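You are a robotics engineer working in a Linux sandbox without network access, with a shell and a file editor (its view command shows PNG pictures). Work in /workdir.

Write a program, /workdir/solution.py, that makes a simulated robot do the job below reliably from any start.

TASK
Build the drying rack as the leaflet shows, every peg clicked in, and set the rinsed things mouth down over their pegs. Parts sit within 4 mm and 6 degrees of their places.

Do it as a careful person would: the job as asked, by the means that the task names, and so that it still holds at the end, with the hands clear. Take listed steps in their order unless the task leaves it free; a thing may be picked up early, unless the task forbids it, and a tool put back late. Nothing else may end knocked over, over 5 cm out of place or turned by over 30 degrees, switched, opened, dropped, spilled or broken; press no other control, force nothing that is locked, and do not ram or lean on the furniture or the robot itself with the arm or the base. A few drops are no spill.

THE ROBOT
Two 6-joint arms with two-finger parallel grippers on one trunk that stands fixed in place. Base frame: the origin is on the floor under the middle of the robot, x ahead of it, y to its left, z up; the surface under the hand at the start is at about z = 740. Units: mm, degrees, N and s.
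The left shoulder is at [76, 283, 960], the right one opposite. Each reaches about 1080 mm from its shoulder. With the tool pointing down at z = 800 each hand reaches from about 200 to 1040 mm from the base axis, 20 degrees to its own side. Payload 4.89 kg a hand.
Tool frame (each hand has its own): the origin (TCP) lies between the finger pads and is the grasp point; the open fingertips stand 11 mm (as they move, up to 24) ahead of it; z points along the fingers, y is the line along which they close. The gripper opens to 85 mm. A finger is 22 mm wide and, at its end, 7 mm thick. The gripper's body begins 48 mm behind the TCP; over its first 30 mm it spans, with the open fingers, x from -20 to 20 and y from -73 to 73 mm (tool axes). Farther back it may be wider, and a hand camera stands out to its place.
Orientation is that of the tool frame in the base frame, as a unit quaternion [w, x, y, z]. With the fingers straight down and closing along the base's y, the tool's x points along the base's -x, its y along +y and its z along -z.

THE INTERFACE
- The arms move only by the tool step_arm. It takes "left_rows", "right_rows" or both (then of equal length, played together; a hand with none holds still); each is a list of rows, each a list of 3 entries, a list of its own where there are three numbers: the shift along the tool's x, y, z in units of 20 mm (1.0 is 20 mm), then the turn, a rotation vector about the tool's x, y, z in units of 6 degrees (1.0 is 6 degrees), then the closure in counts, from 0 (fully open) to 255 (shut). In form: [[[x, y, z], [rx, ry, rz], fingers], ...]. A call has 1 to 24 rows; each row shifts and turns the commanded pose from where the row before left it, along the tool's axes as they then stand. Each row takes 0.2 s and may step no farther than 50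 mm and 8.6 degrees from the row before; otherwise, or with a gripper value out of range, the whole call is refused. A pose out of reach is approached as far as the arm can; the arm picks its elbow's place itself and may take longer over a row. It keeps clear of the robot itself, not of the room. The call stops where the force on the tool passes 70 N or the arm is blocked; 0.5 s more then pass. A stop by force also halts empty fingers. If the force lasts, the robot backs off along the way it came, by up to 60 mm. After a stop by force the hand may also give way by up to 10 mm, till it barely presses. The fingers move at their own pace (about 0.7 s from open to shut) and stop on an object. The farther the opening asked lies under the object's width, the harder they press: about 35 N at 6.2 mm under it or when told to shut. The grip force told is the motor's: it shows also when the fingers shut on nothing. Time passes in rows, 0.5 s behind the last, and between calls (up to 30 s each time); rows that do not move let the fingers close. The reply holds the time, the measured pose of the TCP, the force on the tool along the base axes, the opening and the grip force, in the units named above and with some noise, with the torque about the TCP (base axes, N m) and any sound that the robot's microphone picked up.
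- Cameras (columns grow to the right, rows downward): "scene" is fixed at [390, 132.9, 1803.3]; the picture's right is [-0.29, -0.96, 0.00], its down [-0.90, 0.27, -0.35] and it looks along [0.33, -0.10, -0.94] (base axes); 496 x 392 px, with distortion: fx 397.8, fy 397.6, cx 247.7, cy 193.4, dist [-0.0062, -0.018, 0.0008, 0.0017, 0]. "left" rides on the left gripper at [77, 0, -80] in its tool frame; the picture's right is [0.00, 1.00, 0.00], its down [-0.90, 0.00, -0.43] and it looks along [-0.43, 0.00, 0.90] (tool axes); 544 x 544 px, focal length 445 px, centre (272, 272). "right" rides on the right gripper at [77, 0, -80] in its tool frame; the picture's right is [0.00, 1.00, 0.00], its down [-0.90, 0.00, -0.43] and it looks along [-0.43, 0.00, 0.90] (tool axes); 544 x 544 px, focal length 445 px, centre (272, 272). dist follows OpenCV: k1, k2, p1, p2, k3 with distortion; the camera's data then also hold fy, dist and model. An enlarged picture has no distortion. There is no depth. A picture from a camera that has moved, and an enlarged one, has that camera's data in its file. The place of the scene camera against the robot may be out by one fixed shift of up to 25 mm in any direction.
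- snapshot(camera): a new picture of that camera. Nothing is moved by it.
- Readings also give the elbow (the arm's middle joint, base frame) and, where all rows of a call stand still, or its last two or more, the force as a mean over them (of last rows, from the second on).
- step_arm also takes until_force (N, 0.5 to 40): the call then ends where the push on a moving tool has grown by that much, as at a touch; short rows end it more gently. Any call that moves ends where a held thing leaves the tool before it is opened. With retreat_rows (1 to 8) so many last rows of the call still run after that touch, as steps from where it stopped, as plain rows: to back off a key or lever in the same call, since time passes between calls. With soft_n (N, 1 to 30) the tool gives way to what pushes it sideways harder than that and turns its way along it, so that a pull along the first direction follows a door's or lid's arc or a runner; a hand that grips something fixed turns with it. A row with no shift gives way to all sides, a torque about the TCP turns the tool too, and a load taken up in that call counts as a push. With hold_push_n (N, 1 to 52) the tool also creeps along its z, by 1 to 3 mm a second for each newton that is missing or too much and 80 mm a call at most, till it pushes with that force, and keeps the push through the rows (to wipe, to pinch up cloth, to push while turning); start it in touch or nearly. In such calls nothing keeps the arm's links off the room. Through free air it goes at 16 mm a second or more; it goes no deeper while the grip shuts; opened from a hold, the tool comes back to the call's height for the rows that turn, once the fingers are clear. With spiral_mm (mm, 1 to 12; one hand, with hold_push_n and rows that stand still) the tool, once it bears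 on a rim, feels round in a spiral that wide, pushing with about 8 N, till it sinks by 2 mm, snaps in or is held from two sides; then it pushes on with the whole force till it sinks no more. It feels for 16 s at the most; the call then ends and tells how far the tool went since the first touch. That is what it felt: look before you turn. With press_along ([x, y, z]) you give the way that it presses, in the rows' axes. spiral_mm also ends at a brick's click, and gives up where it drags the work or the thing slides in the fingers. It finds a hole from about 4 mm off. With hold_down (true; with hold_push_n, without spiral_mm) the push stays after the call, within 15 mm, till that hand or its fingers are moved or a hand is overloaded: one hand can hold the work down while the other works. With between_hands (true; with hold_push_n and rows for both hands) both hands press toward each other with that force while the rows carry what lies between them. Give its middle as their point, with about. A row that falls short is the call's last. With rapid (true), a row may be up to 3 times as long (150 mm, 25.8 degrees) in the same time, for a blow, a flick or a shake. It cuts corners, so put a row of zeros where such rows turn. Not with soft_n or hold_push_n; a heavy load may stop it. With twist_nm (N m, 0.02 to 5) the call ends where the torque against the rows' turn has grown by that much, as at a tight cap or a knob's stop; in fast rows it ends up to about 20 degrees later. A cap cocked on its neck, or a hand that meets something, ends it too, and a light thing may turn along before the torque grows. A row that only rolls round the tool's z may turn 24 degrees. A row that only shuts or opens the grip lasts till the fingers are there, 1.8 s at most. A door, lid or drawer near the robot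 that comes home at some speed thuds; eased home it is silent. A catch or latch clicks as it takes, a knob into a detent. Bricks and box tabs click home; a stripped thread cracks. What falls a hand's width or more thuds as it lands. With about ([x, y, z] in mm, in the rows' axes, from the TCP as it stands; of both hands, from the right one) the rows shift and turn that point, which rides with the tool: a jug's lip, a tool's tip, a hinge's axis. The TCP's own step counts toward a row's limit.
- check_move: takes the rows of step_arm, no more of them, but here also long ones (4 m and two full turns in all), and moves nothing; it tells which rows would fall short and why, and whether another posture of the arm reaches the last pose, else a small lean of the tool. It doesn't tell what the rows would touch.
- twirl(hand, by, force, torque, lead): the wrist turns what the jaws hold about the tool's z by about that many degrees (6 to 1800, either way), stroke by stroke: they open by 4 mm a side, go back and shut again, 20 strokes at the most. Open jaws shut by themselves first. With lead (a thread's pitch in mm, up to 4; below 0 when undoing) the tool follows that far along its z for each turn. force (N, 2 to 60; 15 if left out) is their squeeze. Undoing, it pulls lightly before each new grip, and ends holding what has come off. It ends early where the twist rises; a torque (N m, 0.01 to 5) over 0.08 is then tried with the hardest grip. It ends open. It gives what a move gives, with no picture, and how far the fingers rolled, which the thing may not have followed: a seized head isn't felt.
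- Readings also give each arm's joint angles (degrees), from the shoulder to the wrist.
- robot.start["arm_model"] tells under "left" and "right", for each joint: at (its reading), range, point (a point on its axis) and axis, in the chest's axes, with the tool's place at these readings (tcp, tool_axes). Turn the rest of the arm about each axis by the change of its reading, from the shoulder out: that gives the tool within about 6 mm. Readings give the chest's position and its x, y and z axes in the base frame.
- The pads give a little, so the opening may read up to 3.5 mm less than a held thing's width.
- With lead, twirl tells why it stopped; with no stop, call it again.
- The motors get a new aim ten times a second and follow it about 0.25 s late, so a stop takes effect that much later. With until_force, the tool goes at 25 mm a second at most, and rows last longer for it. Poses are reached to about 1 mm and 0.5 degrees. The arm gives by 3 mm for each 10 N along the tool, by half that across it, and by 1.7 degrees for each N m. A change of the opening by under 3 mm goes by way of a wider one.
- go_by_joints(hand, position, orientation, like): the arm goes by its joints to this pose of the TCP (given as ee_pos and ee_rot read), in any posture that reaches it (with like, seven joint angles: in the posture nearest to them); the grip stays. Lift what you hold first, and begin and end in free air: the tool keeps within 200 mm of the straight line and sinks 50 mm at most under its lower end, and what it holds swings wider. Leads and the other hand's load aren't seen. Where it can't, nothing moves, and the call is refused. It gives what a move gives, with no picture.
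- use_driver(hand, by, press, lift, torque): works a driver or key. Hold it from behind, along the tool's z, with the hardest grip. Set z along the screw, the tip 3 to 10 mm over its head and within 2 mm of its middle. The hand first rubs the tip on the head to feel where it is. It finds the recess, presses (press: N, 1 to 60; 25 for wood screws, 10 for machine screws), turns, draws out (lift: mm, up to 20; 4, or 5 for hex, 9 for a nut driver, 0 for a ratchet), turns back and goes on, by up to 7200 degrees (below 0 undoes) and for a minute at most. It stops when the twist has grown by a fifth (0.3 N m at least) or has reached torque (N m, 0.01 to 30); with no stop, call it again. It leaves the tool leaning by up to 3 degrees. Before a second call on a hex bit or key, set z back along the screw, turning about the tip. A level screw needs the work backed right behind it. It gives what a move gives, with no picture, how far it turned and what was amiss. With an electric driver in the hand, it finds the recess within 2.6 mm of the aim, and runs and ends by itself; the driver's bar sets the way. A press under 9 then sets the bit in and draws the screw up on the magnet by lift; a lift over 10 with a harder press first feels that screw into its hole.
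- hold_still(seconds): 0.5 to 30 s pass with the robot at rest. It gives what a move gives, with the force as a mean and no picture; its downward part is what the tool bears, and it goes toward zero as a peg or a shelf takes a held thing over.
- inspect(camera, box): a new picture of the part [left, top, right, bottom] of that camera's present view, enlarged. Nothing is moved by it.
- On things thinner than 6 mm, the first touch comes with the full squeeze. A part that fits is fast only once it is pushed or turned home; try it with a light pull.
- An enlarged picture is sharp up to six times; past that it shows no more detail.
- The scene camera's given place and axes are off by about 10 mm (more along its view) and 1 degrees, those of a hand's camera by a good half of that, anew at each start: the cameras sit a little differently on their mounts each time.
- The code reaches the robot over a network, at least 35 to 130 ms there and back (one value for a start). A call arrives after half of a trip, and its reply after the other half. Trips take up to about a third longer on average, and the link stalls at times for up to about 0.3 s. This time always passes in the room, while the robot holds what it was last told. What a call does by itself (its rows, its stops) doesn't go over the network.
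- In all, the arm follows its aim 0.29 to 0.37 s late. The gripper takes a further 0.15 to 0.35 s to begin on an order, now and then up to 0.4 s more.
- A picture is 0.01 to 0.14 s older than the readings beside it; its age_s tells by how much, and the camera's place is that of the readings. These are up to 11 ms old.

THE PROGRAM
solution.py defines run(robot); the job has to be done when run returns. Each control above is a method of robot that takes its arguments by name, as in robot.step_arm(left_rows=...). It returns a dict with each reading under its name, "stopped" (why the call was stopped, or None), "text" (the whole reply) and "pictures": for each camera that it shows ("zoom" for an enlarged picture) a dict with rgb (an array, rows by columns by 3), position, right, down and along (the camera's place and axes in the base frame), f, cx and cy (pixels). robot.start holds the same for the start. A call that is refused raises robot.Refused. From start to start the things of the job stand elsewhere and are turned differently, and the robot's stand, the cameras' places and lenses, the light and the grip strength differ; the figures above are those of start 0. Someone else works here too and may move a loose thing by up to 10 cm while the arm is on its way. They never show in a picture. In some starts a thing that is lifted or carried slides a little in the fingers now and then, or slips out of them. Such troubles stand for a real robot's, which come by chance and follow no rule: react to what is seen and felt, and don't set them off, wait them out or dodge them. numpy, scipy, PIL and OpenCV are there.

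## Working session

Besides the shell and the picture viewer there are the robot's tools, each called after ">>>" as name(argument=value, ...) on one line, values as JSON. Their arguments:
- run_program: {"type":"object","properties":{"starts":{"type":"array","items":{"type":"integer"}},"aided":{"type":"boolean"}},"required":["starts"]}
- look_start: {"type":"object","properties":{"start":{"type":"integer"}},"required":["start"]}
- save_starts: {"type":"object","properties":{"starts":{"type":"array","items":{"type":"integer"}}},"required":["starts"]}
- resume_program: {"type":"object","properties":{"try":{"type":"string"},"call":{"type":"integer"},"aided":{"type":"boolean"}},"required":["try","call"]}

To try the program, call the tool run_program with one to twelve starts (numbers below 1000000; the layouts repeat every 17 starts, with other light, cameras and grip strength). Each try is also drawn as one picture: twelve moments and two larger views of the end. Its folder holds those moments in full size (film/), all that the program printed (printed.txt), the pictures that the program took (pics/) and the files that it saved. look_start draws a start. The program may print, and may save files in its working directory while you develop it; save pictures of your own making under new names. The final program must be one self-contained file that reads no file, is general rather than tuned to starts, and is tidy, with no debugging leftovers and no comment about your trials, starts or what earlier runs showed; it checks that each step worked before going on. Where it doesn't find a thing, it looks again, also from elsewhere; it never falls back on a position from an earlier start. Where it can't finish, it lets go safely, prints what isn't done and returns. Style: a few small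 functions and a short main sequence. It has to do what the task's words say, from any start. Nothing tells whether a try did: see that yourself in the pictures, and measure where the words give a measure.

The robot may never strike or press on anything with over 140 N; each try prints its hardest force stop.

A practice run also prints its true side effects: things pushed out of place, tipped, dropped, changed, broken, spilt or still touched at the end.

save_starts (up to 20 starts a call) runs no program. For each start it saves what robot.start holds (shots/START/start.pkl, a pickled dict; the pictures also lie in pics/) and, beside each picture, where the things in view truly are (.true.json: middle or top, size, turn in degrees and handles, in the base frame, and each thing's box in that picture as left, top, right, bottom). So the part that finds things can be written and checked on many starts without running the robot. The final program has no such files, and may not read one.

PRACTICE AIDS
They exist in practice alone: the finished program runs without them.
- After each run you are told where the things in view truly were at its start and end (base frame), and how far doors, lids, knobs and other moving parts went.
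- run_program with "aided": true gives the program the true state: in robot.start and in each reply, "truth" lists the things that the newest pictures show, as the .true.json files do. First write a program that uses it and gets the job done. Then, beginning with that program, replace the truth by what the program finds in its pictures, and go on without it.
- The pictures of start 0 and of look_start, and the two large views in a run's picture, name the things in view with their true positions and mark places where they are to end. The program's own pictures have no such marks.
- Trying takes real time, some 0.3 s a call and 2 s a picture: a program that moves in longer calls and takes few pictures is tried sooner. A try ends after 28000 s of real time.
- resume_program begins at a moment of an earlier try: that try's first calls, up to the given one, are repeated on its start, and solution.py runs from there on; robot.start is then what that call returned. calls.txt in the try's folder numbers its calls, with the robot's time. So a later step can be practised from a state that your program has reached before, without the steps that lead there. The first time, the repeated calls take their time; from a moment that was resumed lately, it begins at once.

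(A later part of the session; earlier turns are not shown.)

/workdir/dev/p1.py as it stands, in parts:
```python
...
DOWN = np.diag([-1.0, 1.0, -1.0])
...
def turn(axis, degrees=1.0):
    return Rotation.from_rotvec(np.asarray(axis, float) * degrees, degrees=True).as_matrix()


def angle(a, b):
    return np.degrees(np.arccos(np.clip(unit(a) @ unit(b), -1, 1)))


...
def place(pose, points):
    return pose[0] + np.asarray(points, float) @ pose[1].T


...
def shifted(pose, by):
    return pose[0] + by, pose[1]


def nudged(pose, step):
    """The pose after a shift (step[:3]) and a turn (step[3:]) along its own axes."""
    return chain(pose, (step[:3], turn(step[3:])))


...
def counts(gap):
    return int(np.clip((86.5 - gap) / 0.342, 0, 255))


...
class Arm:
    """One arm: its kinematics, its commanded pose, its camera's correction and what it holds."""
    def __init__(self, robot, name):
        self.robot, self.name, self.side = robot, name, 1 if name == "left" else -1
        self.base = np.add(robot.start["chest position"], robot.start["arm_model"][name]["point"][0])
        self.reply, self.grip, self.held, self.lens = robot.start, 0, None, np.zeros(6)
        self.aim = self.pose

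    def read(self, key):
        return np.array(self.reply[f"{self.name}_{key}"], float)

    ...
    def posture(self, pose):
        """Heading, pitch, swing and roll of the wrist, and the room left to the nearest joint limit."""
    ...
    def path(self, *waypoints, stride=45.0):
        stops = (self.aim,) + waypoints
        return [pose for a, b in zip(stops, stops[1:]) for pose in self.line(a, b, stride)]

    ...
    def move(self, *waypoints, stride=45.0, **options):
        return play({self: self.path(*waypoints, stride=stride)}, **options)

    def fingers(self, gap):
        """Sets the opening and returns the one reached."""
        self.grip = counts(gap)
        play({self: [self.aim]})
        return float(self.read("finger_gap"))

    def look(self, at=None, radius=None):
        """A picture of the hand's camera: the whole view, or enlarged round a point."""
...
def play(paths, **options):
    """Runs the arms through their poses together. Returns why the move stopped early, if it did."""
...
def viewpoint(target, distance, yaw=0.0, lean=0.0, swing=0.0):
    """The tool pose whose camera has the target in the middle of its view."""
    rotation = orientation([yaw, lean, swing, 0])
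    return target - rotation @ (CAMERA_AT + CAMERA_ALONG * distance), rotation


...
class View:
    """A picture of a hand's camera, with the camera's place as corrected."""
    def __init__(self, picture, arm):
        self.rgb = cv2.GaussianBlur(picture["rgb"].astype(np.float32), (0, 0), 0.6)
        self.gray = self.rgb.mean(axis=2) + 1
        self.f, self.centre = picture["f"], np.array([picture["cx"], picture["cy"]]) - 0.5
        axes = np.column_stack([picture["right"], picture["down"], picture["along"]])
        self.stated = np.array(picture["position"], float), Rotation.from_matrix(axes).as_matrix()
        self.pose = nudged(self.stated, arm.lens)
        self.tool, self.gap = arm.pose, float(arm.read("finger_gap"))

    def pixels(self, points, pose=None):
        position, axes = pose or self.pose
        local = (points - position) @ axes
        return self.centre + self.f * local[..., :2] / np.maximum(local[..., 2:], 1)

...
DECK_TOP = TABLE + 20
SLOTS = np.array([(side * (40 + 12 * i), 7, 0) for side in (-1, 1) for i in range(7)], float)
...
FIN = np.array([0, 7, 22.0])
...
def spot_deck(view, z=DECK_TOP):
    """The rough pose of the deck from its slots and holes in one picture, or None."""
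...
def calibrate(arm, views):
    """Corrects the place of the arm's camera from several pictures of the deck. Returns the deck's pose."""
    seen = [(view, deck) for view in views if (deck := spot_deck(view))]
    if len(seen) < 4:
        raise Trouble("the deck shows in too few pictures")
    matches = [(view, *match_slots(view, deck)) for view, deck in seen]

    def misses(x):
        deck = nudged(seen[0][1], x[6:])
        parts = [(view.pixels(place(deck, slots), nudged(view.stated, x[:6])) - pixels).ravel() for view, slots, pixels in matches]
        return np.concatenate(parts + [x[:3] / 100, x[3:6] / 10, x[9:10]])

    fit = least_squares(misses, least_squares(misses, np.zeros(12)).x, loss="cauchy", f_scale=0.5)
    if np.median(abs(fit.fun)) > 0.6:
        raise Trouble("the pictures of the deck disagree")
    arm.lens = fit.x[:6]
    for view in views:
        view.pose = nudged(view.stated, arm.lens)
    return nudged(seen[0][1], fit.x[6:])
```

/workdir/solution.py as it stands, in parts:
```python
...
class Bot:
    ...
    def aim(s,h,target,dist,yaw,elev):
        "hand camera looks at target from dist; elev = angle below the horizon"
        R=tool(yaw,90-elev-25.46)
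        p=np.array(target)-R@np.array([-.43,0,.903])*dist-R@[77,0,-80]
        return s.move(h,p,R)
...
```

View /workdir/v/a.png

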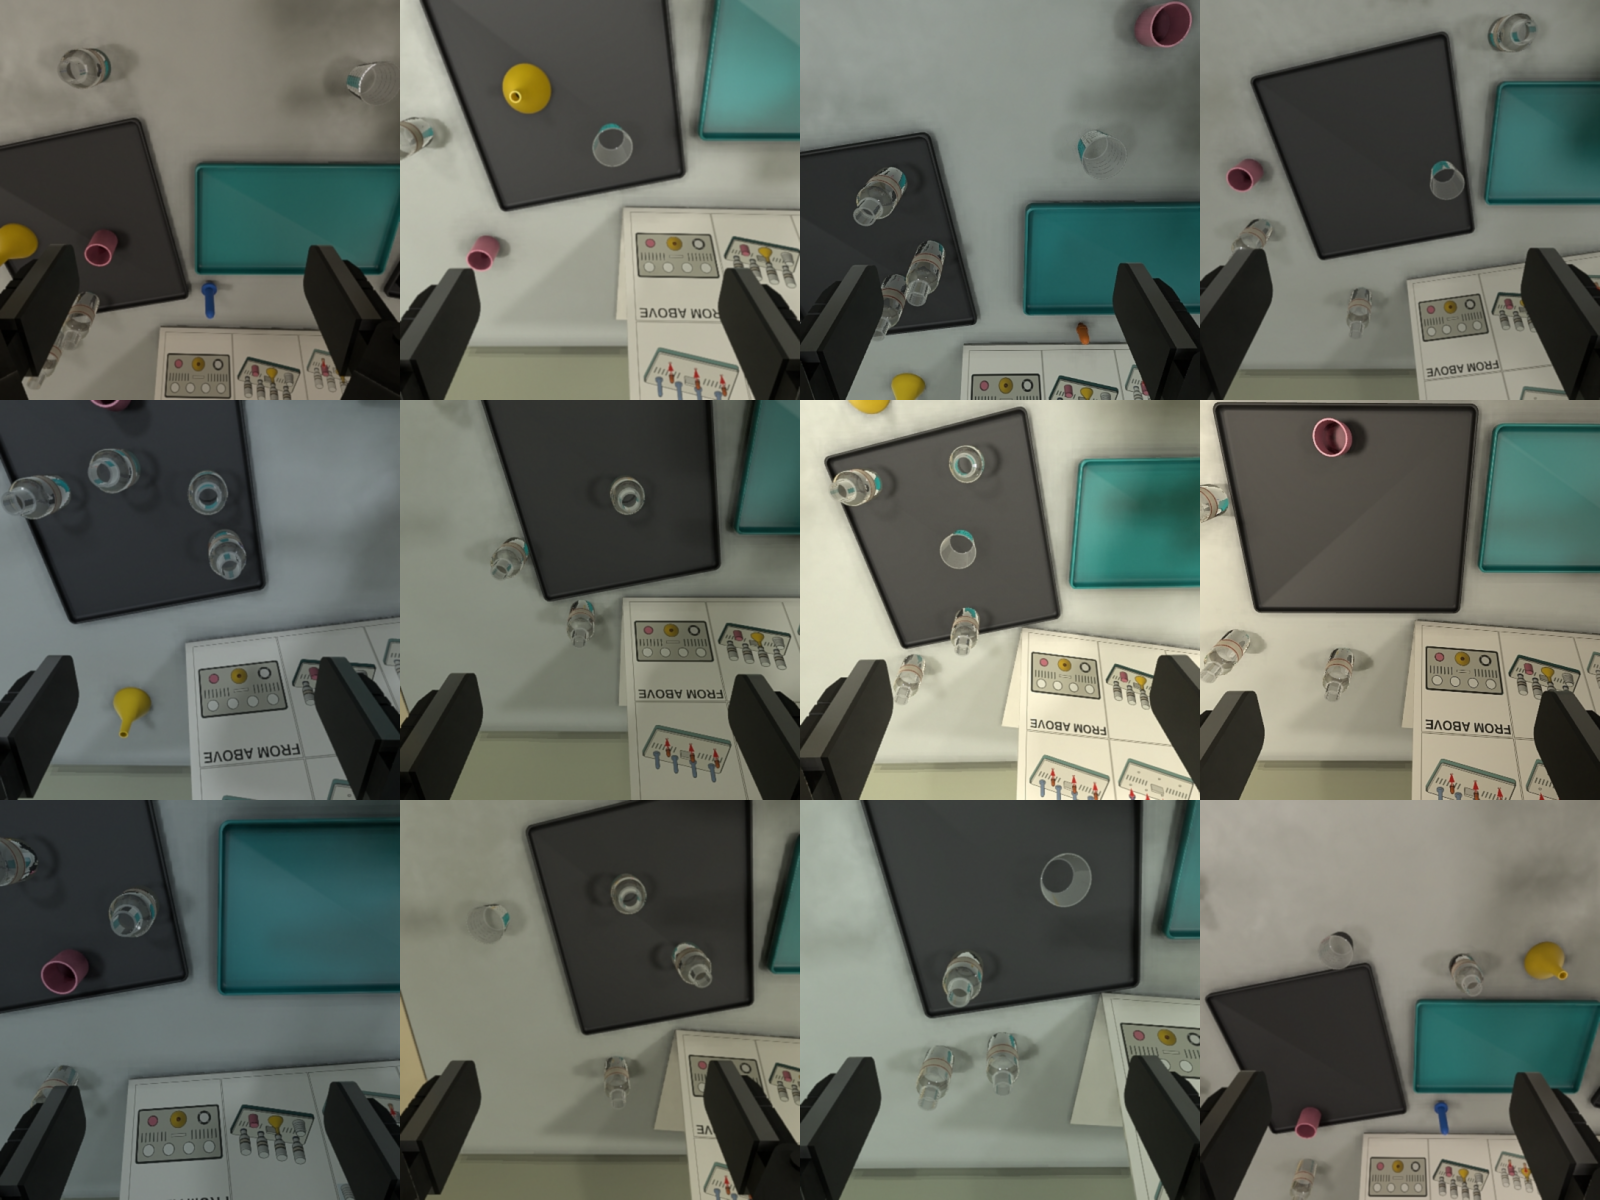

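```bash
cd /workdir; python3 - <<'E'
s=open('dev/p1.py').read()
s=s.replace('''        self.rgb = cv2.GaussianBlur(picture["rgb"].astype(np.float32), (0, 0), 0.6)
        self.gray''','''        self.rgb = cv2.GaussianBlur(picture["rgb"].astype(np.float32), (0, 0), 0.6) * arm.balance
        self.gray''')
s=s.replace('''        self.reply, self.grip, self.held, self.lens = robot.start, 0, None, np.zeros(6)
''','''        self.reply, self.grip, self.held = robot.start, 0, None
        self.lens, self.balance = np.zeros(6), np.ones(3, np.float32)
''')
s=s.replace('''    arm.lens = fit.x[:6]
    for view in views:
        view.pose = nudged(view.stated, arm.lens)
    return''','''    beside = [(view, view.pixels(place(deck, SLOTS - 25 * Y)).clip(0, 543).astype(int)) for view, deck in seen]
    white = np.median([view.rgb[v, u] / view.gray[v, u] for view, pixels in beside for u, v in pixels], axis=0)
    arm.lens, arm.balance = fit.x[:6], arm.balance / white * white.mean()
    return''')
s=s.replace('"""Corrects the place of the arm\'s camera from','"""Corrects the place and the colours of the arm\'s camera from')
open('dev/p1.py','w').write(s)
E
cat > dev/c1.py <<'E'
import pickle
SAVE=[]
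_V=View.__init__
def _init(self,picture,arm):
    _V(self,picture,arm); SAVE.append(dict(tag=TAG[0],pic=picture,hand=arm.name,reply={k:v for k,v in arm.reply.items() if k not in('pictures','truth')},lens=arm.lens,balance=arm.balance,truth=TRUTH(arm)))
View.__init__=_init
TAG=['start']
LAST={}
def TRUTH(arm): return arm.reply.get('truth')
def calib(arm,deck):
    views=[]
    for d,yaw,lean,swing in ((300,0,25,0),(290,55,0,0),(270,0,-8,22),(290,-55,0,0),(270,0,12,-25)):
        s=arm.side
        pose=viewpoint(deck,d,yaw*s+np.degrees(np.arctan2(deck[1]-arm.base[1],deck[0]-arm.base[0])),lean,swing*s)
        print(pose[0].round(),round(arm.posture(pose)[1]),arm.move(pose)); views.append(arm.look())
    deck=calibrate(arm,views); print(arm.name,arm.lens.round(2),arm.balance.round(2),deck[0].round(1),np.degrees(np.arctan2(deck[1][1,0],deck[1][0,0])).round(1),angle(deck[1][:,2],Z).round(1))
    return deck
def run(robot):
  try:
    L,R=Arm(robot,'left'),Arm(robot,'right'); T=robot.start['truth']
    tray=[t for t in T if t['name']=='drip tray'][0]; print([t for t in T if t['name']=='peg deck'])
    deck=spot_deck(View(robot.start['pictures']['left'],L))
    R.move((np.array([480,-520,1050.]),DOWN))
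    TAG[0]='calL'; deck=calib(L,deck[0])
    TAG[0]='tray'; c=np.array(tray['centre']); ty=tray['yaw']
    for dy in (70,-40):
        L.move((np.array([c[0]-60,c[1]+dy,1040]),DOWN)); L.look()
    dyaw=np.degrees(np.arctan2(deck[1][1,0],deck[1][0,0]))
    f=place(deck,FIN)+6*Z
    goal=(np.array([c[0],c[1],DECK_TOP]),turn(Z,ty))
    best=max((0,180),key=lambda k:min(L.posture((f,turn(Z,dyaw+k)@DOWN))[1],60)+min(L.posture((goal[0],turn(Z,ty+k)@DOWN))[1],60))
    g=(f,turn(Z,dyaw+best)@DOWN); L.grip=counts(35)
    L.move(shifted(g,90*Z)); L.move(g,stride=20); print(L.fingers(0))
    L.move(shifted(g,110*Z),stride=25)
    TAG[0]='deckheld'; L.look()
    g2=(place(goal,FIN)+6*Z,turn(Z,ty+best)@DOWN)
    print(L.move(shifted(g2,110*Z),shifted(g2,25*Z),stride=30)); L.look()
    print(L.move(shifted(g2,-4*Z),stride=3,until_force=5),L.pose[0]); L.fingers(35)
    L.move(shifted(g2,120*Z)); L.grip=0
    play({L:L.path((np.array([480,420,1050.]),DOWN)),R:R.path((np.array([480,-350,1050.]),DOWN))})
    TAG[0]='calR'; calib(R,goal[0]); print([t for t in R.reply['truth'] if t['name'] in('peg deck','drip tray')])
    TAG[0]='survey'
    for (x,yl,yr) in ((480,420,-80),(480,200,-300),(480,-20,-520),(740,-20,-520),(740,200,-300),(740,420,-80)):
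        print(play({L:L.path((np.array([x,yl,1050.]),DOWN)),R:R.path((np.array([x,yr,1050.]),DOWN))}),end=' ')
        L.look(); R.look()
    play({L:L.path((np.array([500,420,1050.]),DOWN)),R:R.path((np.array([500,-400,1050.]),DOWN))})
    b=[t for t in T if t['name']=='rinsed bottle']; b.sort(key=lambda t:-t['tilt'])
    for arm,ts in ((R,[t for t in T if t['name']=='measuring cup']+b[:1]),(L,[t for t in T if 'peg' in t['name'][-3:] and t['tilt']>20])):
        for t in ts:
            P=np.array(t['centre']); TAG[0]=('close',t)
            arm.move((np.array([min(arm.aim[0][0],700),P[1],1000]),DOWN))
            for dy in (65,-65):
                arm.move((np.array([min(P[0]-40,900),P[1]+dy,960]),DOWN)); arm.look(P,65)
        arm.move((np.array([min(arm.aim[0][0],700),arm.aim[0][1],1000]),DOWN),(np.array([500,450*arm.side,1050.]),DOWN))
  finally:
    pickle.dump(dict(start={k:v for k,v in robot.start.items() if k!='pictures'},views=SAVE),open('data.pkl','wb'))
E
cat dev/p1.py dev/c1.py > solution.py
```

```text
(no output)
```

>>> run_program(starts=[27,26], aided=true)

```text
start 27: the program ran to its end; ended at 97 s after 72 calls; force stops 0; side effects: none; picture: runs/011_start27/film.png
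truly, at the start (base frame, mm): drip tray middle [615.0, -88.0, 748.0], turned -90.0 degrees; peg deck middle [540.0, 277.0, 765.0], turned -21.0 degrees; rinsed bottle middle [821.0, -373.0, 780.0], turned -140.0 degrees; rinsed bottle middle [721.0, -409.0, 784.0], turned -94.0 degrees; rinsed bottle middle [517.0, -557.0, 780.0], turned 8.0 degrees; rinsed bottle middle [838.0, -447.0, 780.0], turned -155.0 degrees; measuring cup middle [636.0, -321.0, 765.0], turned -97.0 degrees; yellow funnel middle [395.0, -200.0, 768.0], turned -97.0 degrees; lens pot middle [478.0, -88.0, 758.0], turned 62.0 degrees; tall peg middle [817.0, 311.0, 771.0], turned 16.0 degrees; tall peg middle [785.0, 400.0, 771.0], turned 60.0 degrees; tall peg middle [489.0, 87.0, 771.0], turned 157.0 degrees; tall peg middle [790.0, 210.0, 771.0], turned -12.0 degrees; short peg middle [844.0, 228.0, 756.0], turned -130.0 degrees; short peg middle [572.0, 95.0, 756.0], turned -144.0 degrees; short peg middle [766.0, 320.0, 751.0], turned -176.0 degrees
truly, at the end (base frame, mm): drip tray middle [615.0, -88.0, 748.0], turned -90.0 degrees; peg deck middle [616.0, -88.0, 763.0], turned -90.0 degrees; rinsed bottle middle [821.0, -373.0, 780.0], turned -140.0 degrees; rinsed bottle middle [721.0, -409.0, 784.0], turned -94.0 degrees; rinsed bottle middle [517.0, -557.0, 780.0], turned 8.0 degrees; rinsed bottle middle [838.0, -447.0, 780.0], turned -155.0 degrees; measuring cup middle [636.0, -321.0, 765.0], turned -97.0 degrees; yellow funnel middle [395.0, -200.0, 768.0], turned -97.0 degrees; lens pot middle [478.0, -88.0, 758.0], turned 62.0 degrees; tall peg middle [817.0, 311.0, 771.0], turned 16.0 degrees; tall peg middle [785.0, 400.0, 771.0], turned 60.0 degrees; tall peg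 middle [489.0, 87.0, 771.0], turned 157.0 degrees; tall peg middle [790.0, 210.0, 771.0], turned -12.0 degrees; short peg middle [844.0, 228.0, 756.0], turned -130.0 degrees; short peg middle [572.0, 95.0, 756.0], turned -144.0 degrees; short peg middle [766.0, 320.0, 751.0], turned -176.0 degrees
[{'name': 'peg deck', 'centre': [540.0, 277.0, 765.0], 'size': [246.0, 146.0, 38.0], 'yaw': -21.0, 'tilt': 1, 'foot_top_z': [744.0, 785.0]}]
[570. 263. 955.] 62 None
[500. 244. 942.] 32 None
[462. 232. 905.] 21 None
[523. 318. 942.] 32 None
[551. 341. 913.] 46 None
left [ 3.72 -1.04  4.95 -0.53  0.02 -0.17] [0.95 0.98 1.07] [540.1 276.2 762.1] -20.6 0.5
7.8
None
stopped in row 10 (left hand): the force on the tool changed by as much as was asked; the commanded pose now lies on the row's line, as far along as the tool got [622.3 -87.2 790. ]
[644. -71. 955.] 40 None
[571. -69. 942.] 55 None
[532. -66. 905.] 43 None
[ 612. -136.  942.] 55 None
[ 644. -151.  913.] 54 None
right [-1.27  4.02  3.87  0.05  0.14  0.47] [1.   0.96 1.04] [616.5 -88.3 759.8] -90.3 0.2
[{'name': 'drip tray', 'centre': [615.0, -88.0, 748.0], 'size': [256.0, 156.0, 16.0], 'yaw': -90.0, 'tilt': 0, 'foot_top_z': [740.0, 756.0]}, {'name': 'peg deck', 'centre': [616.0, -88.0, 763.0], 'size': [246.0, 146.0, 38.0], 'yaw': -90.0, 'tilt': 0, 'foot_top_z': [744.0, 782.0]}]
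None None None None None None

start 26: the program ran to its end; ended at 101 s after 77 calls; force stops 0; side effects: none; picture: runs/011_start26/film.png
truly, at the start (base frame, mm): drip tray middle [665.0, -38.0, 748.0], turned -90.0 degrees; peg deck middle [569.0, 295.0, 765.0], turned -27.0 degrees; rinsed bottle middle [446.0, -298.0, 780.0], turned 168.0 degrees; rinsed bottle middle [722.0, -269.0, 784.0], turned 6.0 degrees; rinsed bottle middle [645.0, -345.0, 784.0], turned -172.0 degrees; rinsed bottle middle [893.0, -351.0, 780.0], turned 174.0 degrees; measuring cup middle [677.0, -496.0, 761.0], turned -56.0 degrees; yellow funnel middle [491.0, -217.0, 768.0], turned 168.0 degrees; lens pot middle [451.0, -35.0, 758.0], turned -42.0 degrees; tall peg middle [789.0, 231.0, 764.0], turned -103.0 degrees; tall peg middle [874.0, 343.0, 771.0], turned 129.0 degrees; tall peg middle [497.0, 36.0, 771.0], turned 63.0 degrees; tall peg middle [556.0, 26.0, 771.0], turned 122.0 degrees; short peg middle [783.0, 370.0, 751.0], turned 175.0 degrees; short peg middle [769.0, -85.0, 756.0], turned 37.0 degrees; job tray middle [685.0, -313.0, 746.0], turned -78.0 degrees
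truly, at the end (base frame, mm): drip tray middle [665.0, -38.0, 748.0], turned -90.0 degrees; peg deck middle [666.0, -37.0, 763.0], turned -90.0 degrees; rinsed bottle middle [446.0, -298.0, 780.0], turned 168.0 degrees; rinsed bottle middle [722.0, -269.0, 784.0], turned 6.0 degrees; rinsed bottle middle [645.0, -345.0, 784.0], turned -172.0 degrees; rinsed bottle middle [893.0, -351.0, 780.0], turned 174.0 degrees; measuring cup middle [677.0, -496.0, 761.0], turned -56.0 degrees; yellow funnel middle [491.0, -217.0, 768.0], turned 168.0 degrees; lens pot middle [451.0, -35.0, 758.0], turned -42.0 degrees; tall peg middle [789.0, 231.0, 764.0], turned -103.0 degrees; tall peg middle [874.0, 343.0, 771.0], turned 129.0 degrees; tall peg middle [497.0, 36.0, 771.0], turned 63.0 degrees; tall peg middle [556.0, 26.0, 771.0], turned 122.0 degrees; short peg middle [783.0, 370.0, 751.0], turned 175.0 degrees; short peg middle [771.0, 465.0, 756.0], turned 54.0 degrees; short peg middle [769.0, -85.0, 756.0], turned 37.0 degrees
[{'name': 'peg deck', 'centre': [569.0, 295.0, 765.0], 'size': [246.0, 146.0, 38.0], 'yaw': -27.0, 'tilt': 1, 'foot_top_z': [744.0, 786.0]}]
[602. 285. 955.] 67 None
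[533. 262. 942.] 35 None
[496. 248. 905.] 24 None
[552. 338. 942.] 35 None
[579. 362. 913.] 50 None
left [  2.9    0.18 -11.58  -0.43  -0.46  -1.17] [0.93 0.96 1.13] [568.6 295.4 762.5] -26.3 0.7
8.4
None
stopped in row 10 (left hand): the force on the tool changed by as much as was asked; the commanded pose now lies on the row's line, as far along as the tool got [672.4 -37.6 789. ]
[693. -20. 955.] 14 None
[621. -20. 942.] 68 None
[582. -18. 905.] 50 None
[663. -86. 942.] 68 None
[ 696. -100.  913.] 49 None
right [ 4.07 -1.47 -6.51 -0.73 -0.34  0.2 ] [0.96 0.97 1.08] [666.2 -36.6 759.8] -89.9 0.0
[{'name': 'drip tray', 'centre': [665.0, -38.0, 748.0], 'size': [256.0, 156.0, 16.0], 'yaw': -90.0, 'tilt': 0, 'foot_top_z': [740.0, 756.0]}, {'name': 'peg deck', 'centre': [666.0, -37.0, 763.0], 'size': [246.0, 146.0, 38.0], 'yaw': -90.0, 'tilt': 0, 'foot_top_z': [744.0, 782.0]}]
None None None None None None
```

```bash
cd /workdir; ls runs/010*; cut -c1-330 runs/010*27/printed.txt
```

```text
ls: cannot access 'runs/010*': No such file or directory
cut: 'runs/010*27/printed.txt': No such file or directory
```

```bash
cd /workdir; ls; ls runs | tail -8; ls -la runs/011_start26 | head -30
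```

```text
dev
pics
runs
shots
solution.py
start0
v
005_start6
005_start9
006_start0
007_start0
008_start0
009_start0
011_start26
011_start27
total 31636
drwxr-xr-x  4 agent agent     4096 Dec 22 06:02 .
drwxr-xr-x 19 agent agent     4096 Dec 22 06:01 ..
-rw-r--r--  1 agent agent     1440 Jan  1  1970 calls.txt
-rw-r--r--  1 agent agent 31210828 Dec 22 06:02 data.pkl
drwxr-xr-x  2 agent agent     4096 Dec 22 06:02 film
-rw-r--r--  1 agent agent  1138685 Jan  1  1970 film.png
drwxr-xr-x  2 agent agent     4096 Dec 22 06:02 pics
-rw-r--r--  1 agent agent     1084 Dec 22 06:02 printed.txt
-rw-r--r--  1 agent agent    16433 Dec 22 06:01 solution.py
```

```bash
cd /workdir; cat dev/p1.py
```

```text
"""Build the drying rack and set the rinsed things mouth down over its pegs.

Lengths are in mm and angles in degrees. A pose is a pair (position, rotation matrix) in the base frame.
"""
from dataclasses import dataclass
from functools import lru_cache
from itertools import product

import cv2
import numpy as np
from scipy.ndimage import map_coordinates
from scipy.optimize import least_squares
from scipy.spatial.transform import Rotation

X, Y, Z = np.eye(3)
TABLE = 740.0
DOWN = np.diag([-1.0, 1.0, -1.0])


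class Trouble(Exception):
    """A step did not work out."""


# ---------------------------------------------------------------- geometry

def unit(v):
    return v / np.maximum(np.linalg.norm(v, axis=-1, keepdims=True), 1e-9)


def turn(axis, degrees=1.0):
    return Rotation.from_rotvec(np.asarray(axis, float) * degrees, degrees=True).as_matrix()


def angle(a, b):
    return np.degrees(np.arccos(np.clip(unit(a) @ unit(b), -1, 1)))


def gap_xy(a, b):
    return np.hypot(*(np.asarray(a)[:2] - np.asarray(b)[:2]))


def frame(axis):
    """A rotation whose z is the axis and whose y is level."""
    y = np.cross(Z, axis)
    y = unit(y) if np.linalg.norm(y) > 1e-6 else Y
    return np.column_stack([np.cross(y, axis), y, axis])


def place(pose, points):
    return pose[0] + np.asarray(points, float) @ pose[1].T


def chain(a, b):
    return place(a, b[0]), a[1] @ b[1]


def inverse(pose):
    return -pose[0] @ pose[1], pose[1].T


def shifted(pose, by):
    return pose[0] + by, pose[1]


def nudged(pose, step):
    """The pose after a shift (step[:3]) and a turn (step[3:]) along its own axes."""
    return chain(pose, (step[:3], turn(step[3:])))


# ---------------------------------------------------------------- arms

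UPPER_ARM, FOREARM, WRIST_OFFSET, WRIST_LINK, TOOL_LENGTH = 425, 392, 134, 100, 242
CAMERA_AT, CAMERA_ALONG, CAMERA_DOWN = np.array([77, 0, -80.0]), np.array([-0.43, 0, 0.903]), np.array([-0.903, 0, -0.43])


def counts(gap):
    return int(np.clip((86.5 - gap) / 0.342, 0, 255))


def tip_reach(gap):
    """How far the fingertips stand ahead of the TCP at this opening."""
    return np.interp(gap, [0, 11, 31, 52, 70, 85], [24, 24.3, 23.5, 20.5, 16.3, 11])


class Arm:
    """One arm: its kinematics, its commanded pose, its camera's correction and what it holds."""

    def __init__(self, robot, name):
        self.robot, self.name, self.side = robot, name, 1 if name == "left" else -1
        self.base = np.add(robot.start["chest position"], robot.start["arm_model"][name]["point"][0])
        self.reply, self.grip, self.held = robot.start, 0, None
        self.lens, self.balance = np.zeros(6), np.ones(3, np.float32)
        self.aim = self.pose

    def read(self, key):
        return np.array(self.reply[f"{self.name}_{key}"], float)

    @property
    def pose(self):
        return self.read("ee_pos"), Rotation.from_quat(np.roll(self.read("ee_rot"), -1)).as_matrix()

    def posture(self, pose):
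        """Heading, pitch, swing and roll of the wrist, and the room left to the nearest joint limit."""
        along = pose[1][:, 2]
        v = pose[0] - TOOL_LENGTH * along - self.base
        heading = np.arctan2(v[1], v[0]) + self.side * np.arcsin(min(1, WRIST_OFFSET / np.hypot(v[0], v[1])))
        c, s = np.cos(heading), np.sin(heading)
        ahead, aside = along[0] * c + along[1] * s, along[1] * c - along[0] * s
        pitch = np.arctan2(-ahead, -along[2])
        link = np.array([c * np.cos(pitch), s * np.cos(pitch), -np.sin(pitch)])
        out, up = v[0] * c + v[1] * s - WRIST_LINK * np.cos(pitch), v[2] - WRIST_LINK * link[2]
        span = (out ** 2 + up ** 2 - UPPER_ARM ** 2 - FOREARM ** 2) / (2 * UPPER_ARM * FOREARM)
        elbow = np.arccos(np.clip(span, -1, 1))
        shoulder = np.arctan2(out, up) - np.arctan2(FOREARM * np.sin(elbow), UPPER_ARM + FOREARM * np.cos(elbow))
        roll = np.arctan2(-link @ pose[1][:, 1], -link @ pose[1][:, 0])
        wrist = np.degrees([heading, pitch, np.arcsin(np.clip(aside, -1, 1)), roll])
        elbow, bend = np.degrees([elbow, shoulder + elbow - pitch])
        return wrist, min(elbow - 14, 150 - elbow, bend + 55, 262 - bend, 72 - abs(wrist[2]), 172 - abs(wrist[3]))

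    def line(self, start, end, stride=45.0):
        """Poses on a straight line, the wrist's joints turning evenly."""
        a, b = self.posture(start)[0], self.posture(end)[0]
        n = int(max(np.linalg.norm(end[0] - start[0]) / stride, np.linalg.norm(b - a) / 6.5)) + 1
        return [(start[0] + (end[0] - start[0]) * t, orientation(a + (b - a) * t)) for t in np.arange(1, n + 1) / n]

    def path(self, *waypoints, stride=45.0):
        stops = (self.aim,) + waypoints
        return [pose for a, b in zip(stops, stops[1:]) for pose in self.line(a, b, stride)]

    def rows(self, poses):
        rows = []
        for pose in poses:
            shift, rotation = chain(inverse(self.aim), pose)
            rows.append([(shift / 20).tolist(), (Rotation.from_matrix(rotation).as_rotvec(degrees=True) / 6).tolist(), self.grip])
            self.aim = pose
        return rows

    def move(self, *waypoints, stride=45.0, **options):
        return play({self: self.path(*waypoints, stride=stride)}, **options)

    def fingers(self, gap):
        """Sets the opening and returns the one reached."""
        self.grip = counts(gap)
        play({self: [self.aim]})
        return float(self.read("finger_gap"))

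    def look(self, at=None, radius=None):
        """A picture of the hand's camera: the whole view, or enlarged round a point."""
        if at is None:
            return View(self.robot.snapshot(camera=self.name)["pictures"][self.name], self)
        mount = (CAMERA_AT, np.column_stack([Y, CAMERA_DOWN, CAMERA_ALONG]))
        x, y, depth = place(inverse(nudged(chain(self.pose, mount), self.lens)), at)
        half = np.clip(445 * radius / depth, 46, 272)
        u, v = np.clip(272 + 445 * np.array([x, y]) / depth, half, 544 - half)
        box = [int(u - half), int(v - half), int(u - half) + int(2 * half), int(v - half) + int(2 * half)]
        return View(self.robot.inspect(camera=self.name, box=box)["pictures"]["zoom"], self)


def orientation(wrist):
    heading, pitch, swing, roll = wrist
    return Rotation.from_euler("ZYX", [heading, pitch, swing], degrees=True).as_matrix() @ turn(Z, roll) @ DOWN


def play(paths, **options):
    """Runs the arms through their poses together. Returns why the move stopped early, if it did."""
    length = max(map(len, paths.values()))
    for i in range(0, length, 24):
        rows = {f"{arm.name}_rows": arm.rows((poses + poses[-1:] * length)[i:min(i + 24, length)]) for arm, poses in paths.items()}
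        reply = next(iter(paths)).robot.step_arm(**rows, **options)
        stopped = reply["stopped"] or ("out of reach" if "out of reach" in reply["text"] else None)
        for arm in paths:
            arm.reply = reply
            if stopped:
                arm.aim = arm.pose
        if stopped:
            return stopped
    return None


def viewpoint(target, distance, yaw=0.0, lean=0.0, swing=0.0):
    """The tool pose whose camera has the target in the middle of its view."""
    rotation = orientation([yaw, lean, swing, 0])
    return target - rotation @ (CAMERA_AT + CAMERA_ALONG * distance), rotation


# ---------------------------------------------------------------- pictures

class View:
    """A picture of a hand's camera, with the camera's place as corrected."""

    def __init__(self, picture, arm):
        self.rgb = cv2.GaussianBlur(picture["rgb"].astype(np.float32), (0, 0), 0.6) * arm.balance
        self.gray = self.rgb.mean(axis=2) + 1
        self.f, self.centre = picture["f"], np.array([picture["cx"], picture["cy"]]) - 0.5
        axes = np.column_stack([picture["right"], picture["down"], picture["along"]])
        self.stated = np.array(picture["position"], float), Rotation.from_matrix(axes).as_matrix()
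        self.pose = nudged(self.stated, arm.lens)
        self.tool, self.gap = arm.pose, float(arm.read("finger_gap"))

    def pixels(self, points, pose=None):
        position, axes = pose or self.pose
        local = (points - position) @ axes
        return self.centre + self.f * local[..., :2] / np.maximum(local[..., 2:], 1)

    def rays(self, pixels):
        flat = (np.asarray(pixels, float) - self.centre) / self.f
        return unit(np.concatenate([flat, np.ones_like(flat[..., :1])], axis=-1) @ self.pose[1].T)

    def on_level(self, pixels, z):
        rays = self.rays(pixels)
        return self.pose[0] + rays * (z - self.pose[0][2]) / np.minimum(rays[..., 2:], -1e-3)

    def scale(self, point):
        """Pixels for one mm at this point."""
        return self.f / max((point - self.pose[0]) @ self.pose[1][:, 2], 1)


def blobs(mask, least=6):
    """The pixel coordinates of each connected patch."""
    count, labels, stats, _ = cv2.connectedComponentsWithStats(mask.astype(np.uint8))
    for i in range(1, count):
        left, top, width, height, area = stats[i]
        if area >= least:
            yield np.argwhere(labels[top:top + height, left:left + width] == i)[:, ::-1] + [left, top]


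# ---------------------------------------------------------------- the deck

DECK_TOP = TABLE + 20
SLOTS = np.array([(side * (40 + 12 * i), 7, 0) for side in (-1, 1) for i in range(7)], float)
HOLES = np.array([(-90, 44, 0), (-30, 44, 0), (30, 44, 0), (90, 44, 0), (-80, -40, 0), (0, -40, 0), (80, -40, 0)], float)
FIN = np.array([0, 7, 22.0])


def deck_marks(view, z):
    """The pixels of the middles of dark slots and of round holes in a pale surface at this height."""
    size = int(14 * view.f / (view.pose[0][2] - z)) | 1
    paper = cv2.morphologyEx(view.gray, cv2.MORPH_CLOSE, np.ones((size, size), np.uint8))
    ink = 1 - view.gray / paper
    slots, holes = [], []
    for pixels in blobs((ink > 0.3) & (paper > 70)):
        if pixels.min() < 2 or np.any(pixels.max(axis=0) > np.array(ink.shape[::-1]) - 3):
            continue
        points = view.on_level(pixels, z)
        narrow, long = np.sqrt(12 * np.abs(np.linalg.eigvalsh(np.cov(points[:, :2].T))))
        middle = view.pixels(np.average(points, axis=0, weights=ink[pixels[:, 1], pixels[:, 0]]))
        if 23.5 < long < 29 and 1.5 < narrow < 5.5:
            slots.append(middle)
        elif 4 < narrow and long < 10:
            holes.append(middle)
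    return np.reshape(slots, (-1, 2)), np.reshape(holes, (-1, 2))


def distances(a, b):
    return np.linalg.norm(a[:, None] - b[None], axis=2)


def spot_deck(view, z=DECK_TOP):
    """The rough pose of the deck from its slots and holes in one picture, or None."""
    slots, holes = (view.on_level(marks, z) for marks in deck_marks(view, z))
    best, pose = 0, None
    if len(slots) < 6 or len(holes) < 2:
        return None
    for i, j in np.argwhere(abs(distances(slots, slots) - 48) < 4):
        rotation = turn(Z, np.degrees(np.arctan2(*(slots[j] - slots[i])[1::-1])))
        for slot in SLOTS:
            guess = slots[i] - rotation @ slot, rotation
            slot_hits = np.clip(1.5 - distances(place(guess, SLOTS), slots).min(axis=1) / 4, 0, 1).sum()
            hole_hits = np.clip(1.5 - distances(place(guess, HOLES), holes).min(axis=1) / 6, 0, 1).sum()
            if slot_hits > 5 and hole_hits > 1.5 and slot_hits + 2 * hole_hits > best:
                best, pose = slot_hits + 2 * hole_hits, guess
    return pose


def match_slots(view, deck):
    """The slots that show near where this deck pose has them: their deck coordinates and pixels."""
    pixels = deck_marks(view, deck[0][2])[0]
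    apart = distances(view.on_level(pixels, deck[0][2]), place(deck, SLOTS))
    near = apart.min(axis=1) < 5
    return SLOTS[apart.argmin(axis=1)[near]], pixels[near]


def calibrate(arm, views):
    """Corrects the place and the colours of the arm's camera from several pictures of the deck. Returns the deck's pose."""
    seen = [(view, deck) for view in views if (deck := spot_deck(view))]
    if len(seen) < 4:
        raise Trouble("the deck shows in too few pictures")
    matches = [(view, *match_slots(view, deck)) for view, deck in seen]

    def misses(x):
        deck = nudged(seen[0][1], x[6:])
        parts = [(view.pixels(place(deck, slots), nudged(view.stated, x[:6])) - pixels).ravel() for view, slots, pixels in matches]
        return np.concatenate(parts + [x[:3] / 100, x[3:6] / 10, x[9:10]])

    fit = least_squares(misses, least_squares(misses, np.zeros(12)).x, loss="cauchy", f_scale=0.5)
    if np.median(abs(fit.fun)) > 0.6:
        raise Trouble("the pictures of the deck disagree")
    beside = [(view, view.pixels(place(deck, SLOTS - 25 * Y)).clip(0, 543).astype(int)) for view, deck in seen]
    white = np.median([view.rgb[v, u] / view.gray[v, u] for view, pixels in beside for u, v in pixels], axis=0)
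    arm.lens, arm.balance = fit.x[:6], arm.balance / white * white.mean()
    return nudged(seen[0][1], fit.x[6:])
```

```bash
cd /workdir; cat dev/c1.py; cat dev/off.py; cat dev/mont.py
```

```text
import pickle
SAVE=[]
_V=View.__init__
def _init(self,picture,arm):
    _V(self,picture,arm); SAVE.append(dict(tag=TAG[0],pic=picture,hand=arm.name,reply={k:v for k,v in arm.reply.items() if k not in('pictures','truth')},lens=arm.lens,balance=arm.balance,truth=TRUTH(arm)))
View.__init__=_init
TAG=['start']
LAST={}
def TRUTH(arm): return arm.reply.get('truth')
def calib(arm,deck):
    views=[]
    for d,yaw,lean,swing in ((300,0,25,0),(290,55,0,0),(270,0,-8,22),(290,-55,0,0),(270,0,12,-25)):
        s=arm.side
        pose=viewpoint(deck,d,yaw*s+np.degrees(np.arctan2(deck[1]-arm.base[1],deck[0]-arm.base[0])),lean,swing*s)
        print(pose[0].round(),round(arm.posture(pose)[1]),arm.move(pose)); views.append(arm.look())
    deck=calibrate(arm,views); print(arm.name,arm.lens.round(2),arm.balance.round(2),deck[0].round(1),np.degrees(np.arctan2(deck[1][1,0],deck[1][0,0])).round(1),angle(deck[1][:,2],Z).round(1))
    return deck
def run(robot):
  try:
    L,R=Arm(robot,'left'),Arm(robot,'right'); T=robot.start['truth']
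    tray=[t for t in T if t['name']=='drip tray'][0]; print([t for t in T if t['name']=='peg deck'])
    deck=spot_deck(View(robot.start['pictures']['left'],L))
    R.move((np.array([480,-520,1050.]),DOWN))
    TAG[0]='calL'; deck=calib(L,deck[0])
    TAG[0]='tray'; c=np.array(tray['centre']); ty=tray['yaw']
    for dy in (70,-40):
        L.move((np.array([c[0]-60,c[1]+dy,1040]),DOWN)); L.look()
    dyaw=np.degrees(np.arctan2(deck[1][1,0],deck[1][0,0]))
    f=place(deck,FIN)+6*Z
    goal=(np.array([c[0],c[1],DECK_TOP]),turn(Z,ty))
    best=max((0,180),key=lambda k:min(L.posture((f,turn(Z,dyaw+k)@DOWN))[1],60)+min(L.posture((goal[0],turn(Z,ty+k)@DOWN))[1],60))
    g=(f,turn(Z,dyaw+best)@DOWN); L.grip=counts(35)
    L.move(shifted(g,90*Z)); L.move(g,stride=20); print(L.fingers(0))
    L.move(shifted(g,110*Z),stride=25)
    TAG[0]='deckheld'; L.look()
    g2=(place(goal,FIN)+6*Z,turn(Z,ty+best)@DOWN)
    print(L.move(shifted(g2,110*Z),shifted(g2,25*Z),stride=30)); L.look()
    print(L.move(shifted(g2,-4*Z),stride=3,until_force=5),L.pose[0]); L.fingers(35)
    L.move(shifted(g2,120*Z)); L.grip=0
    play({L:L.path((np.array([480,420,1050.]),DOWN)),R:R.path((np.array([480,-350,1050.]),DOWN))})
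    TAG[0]='calR'; calib(R,goal[0]); print([t for t in R.reply['truth'] if t['name'] in('peg deck','drip tray')])
    TAG[0]='survey'
    for (x,yl,yr) in ((480,420,-80),(480,200,-300),(480,-20,-520),(740,-20,-520),(740,200,-300),(740,420,-80)):
        print(play({L:L.path((np.array([x,yl,1050.]),DOWN)),R:R.path((np.array([x,yr,1050.]),DOWN))}),end=' ')
        L.look(); R.look()
    play({L:L.path((np.array([500,420,1050.]),DOWN)),R:R.path((np.array([500,-400,1050.]),DOWN))})
    b=[t for t in T if t['name']=='rinsed bottle']; b.sort(key=lambda t:-t['tilt'])
    for arm,ts in ((R,[t for t in T if t['name']=='measuring cup']+b[:1]),(L,[t for t in T if 'peg' in t['name'][-3:] and t['tilt']>20])):
        for t in ts:
            P=np.array(t['centre']); TAG[0]=('close',t)
            arm.move((np.array([min(arm.aim[0][0],700),P[1],1000]),DOWN))
            for dy in (65,-65):
                arm.move((np.array([min(P[0]-40,900),P[1]+dy,960]),DOWN)); arm.look(P,65)
        arm.move((np.array([min(arm.aim[0][0],700),arm.aim[0][1],1000]),DOWN),(np.array([500,450*arm.side,1050.]),DOWN))
  finally:
    pickle.dump(dict(start={k:v for k,v in robot.start.items() if k!='pictures'},views=SAVE),open('data.pkl','wb'))
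"offline helpers"
import sys,json,pickle,glob,os,types,cv2,numpy as np
sys.path.insert(0,'/workdir/dev')
from mont import mont
np.set_printoptions(precision=2,suppress=True,linewidth=170)
def source():
    return ''.join(open(f).read() for f in sorted(glob.glob('/workdir/dev/p[0-9].py')))
exec(compile(source(),'sol','exec'))
class FakeRobot:
    def __init__(s,start): s.start=start
def start_views(s):
    d=pickle.load(open(f'/workdir/shots/{s}/start.pkl','rb')); r=FakeRobot(d)
    arms={h:Arm(r,h) for h in('left','right')}
    return arms,{h:View(d['pictures'][h],arms[h]) for h in arms}
def truth0(s):
    T={}
    for c in ['scene','left','right']:
        for t in json.load(open(f'/workdir/shots/{s}/pics/000_{c}.true.json'))['things']: T[(t['name'],tuple(t['centre']))]=t
    return list(T.values())
def yaw(R): return np.degrees(np.arctan2(R[1,0],R[0,0]))
import sys,cv2,numpy as np,glob
def mont(files,cols=3,size=500,out='/workdir/v/a.png',label=True):
    rows=(len(files)+cols-1)//cols
    c=np.zeros((rows*size,cols*size,3),np.uint8)
    for i,f in enumerate(files):
        im=cv2.imread(f) if isinstance(f,str) else f
        k=size/max(im.shape[:2]); im=cv2.resize(im,(int(im.shape[1]*k),int(im.shape[0]*k)),interpolation=cv2.INTER_AREA if k<1 else cv2.INTER_CUBIC)
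        if label and isinstance(f,str): cv2.putText(im,f.split('/')[-1][:-4],(3,14),0,0.5,(0,255,255),1)
        c[(i//cols)*size:(i//cols)*size+im.shape[0],(i%cols)*size:(i%cols)*size+im.shape[1]]=im
    cv2.imwrite(out,c)
if __name__=='__main__':
    mont(sys.argv[3:],int(sys.argv[1]),int(sys.argv[2]))
```

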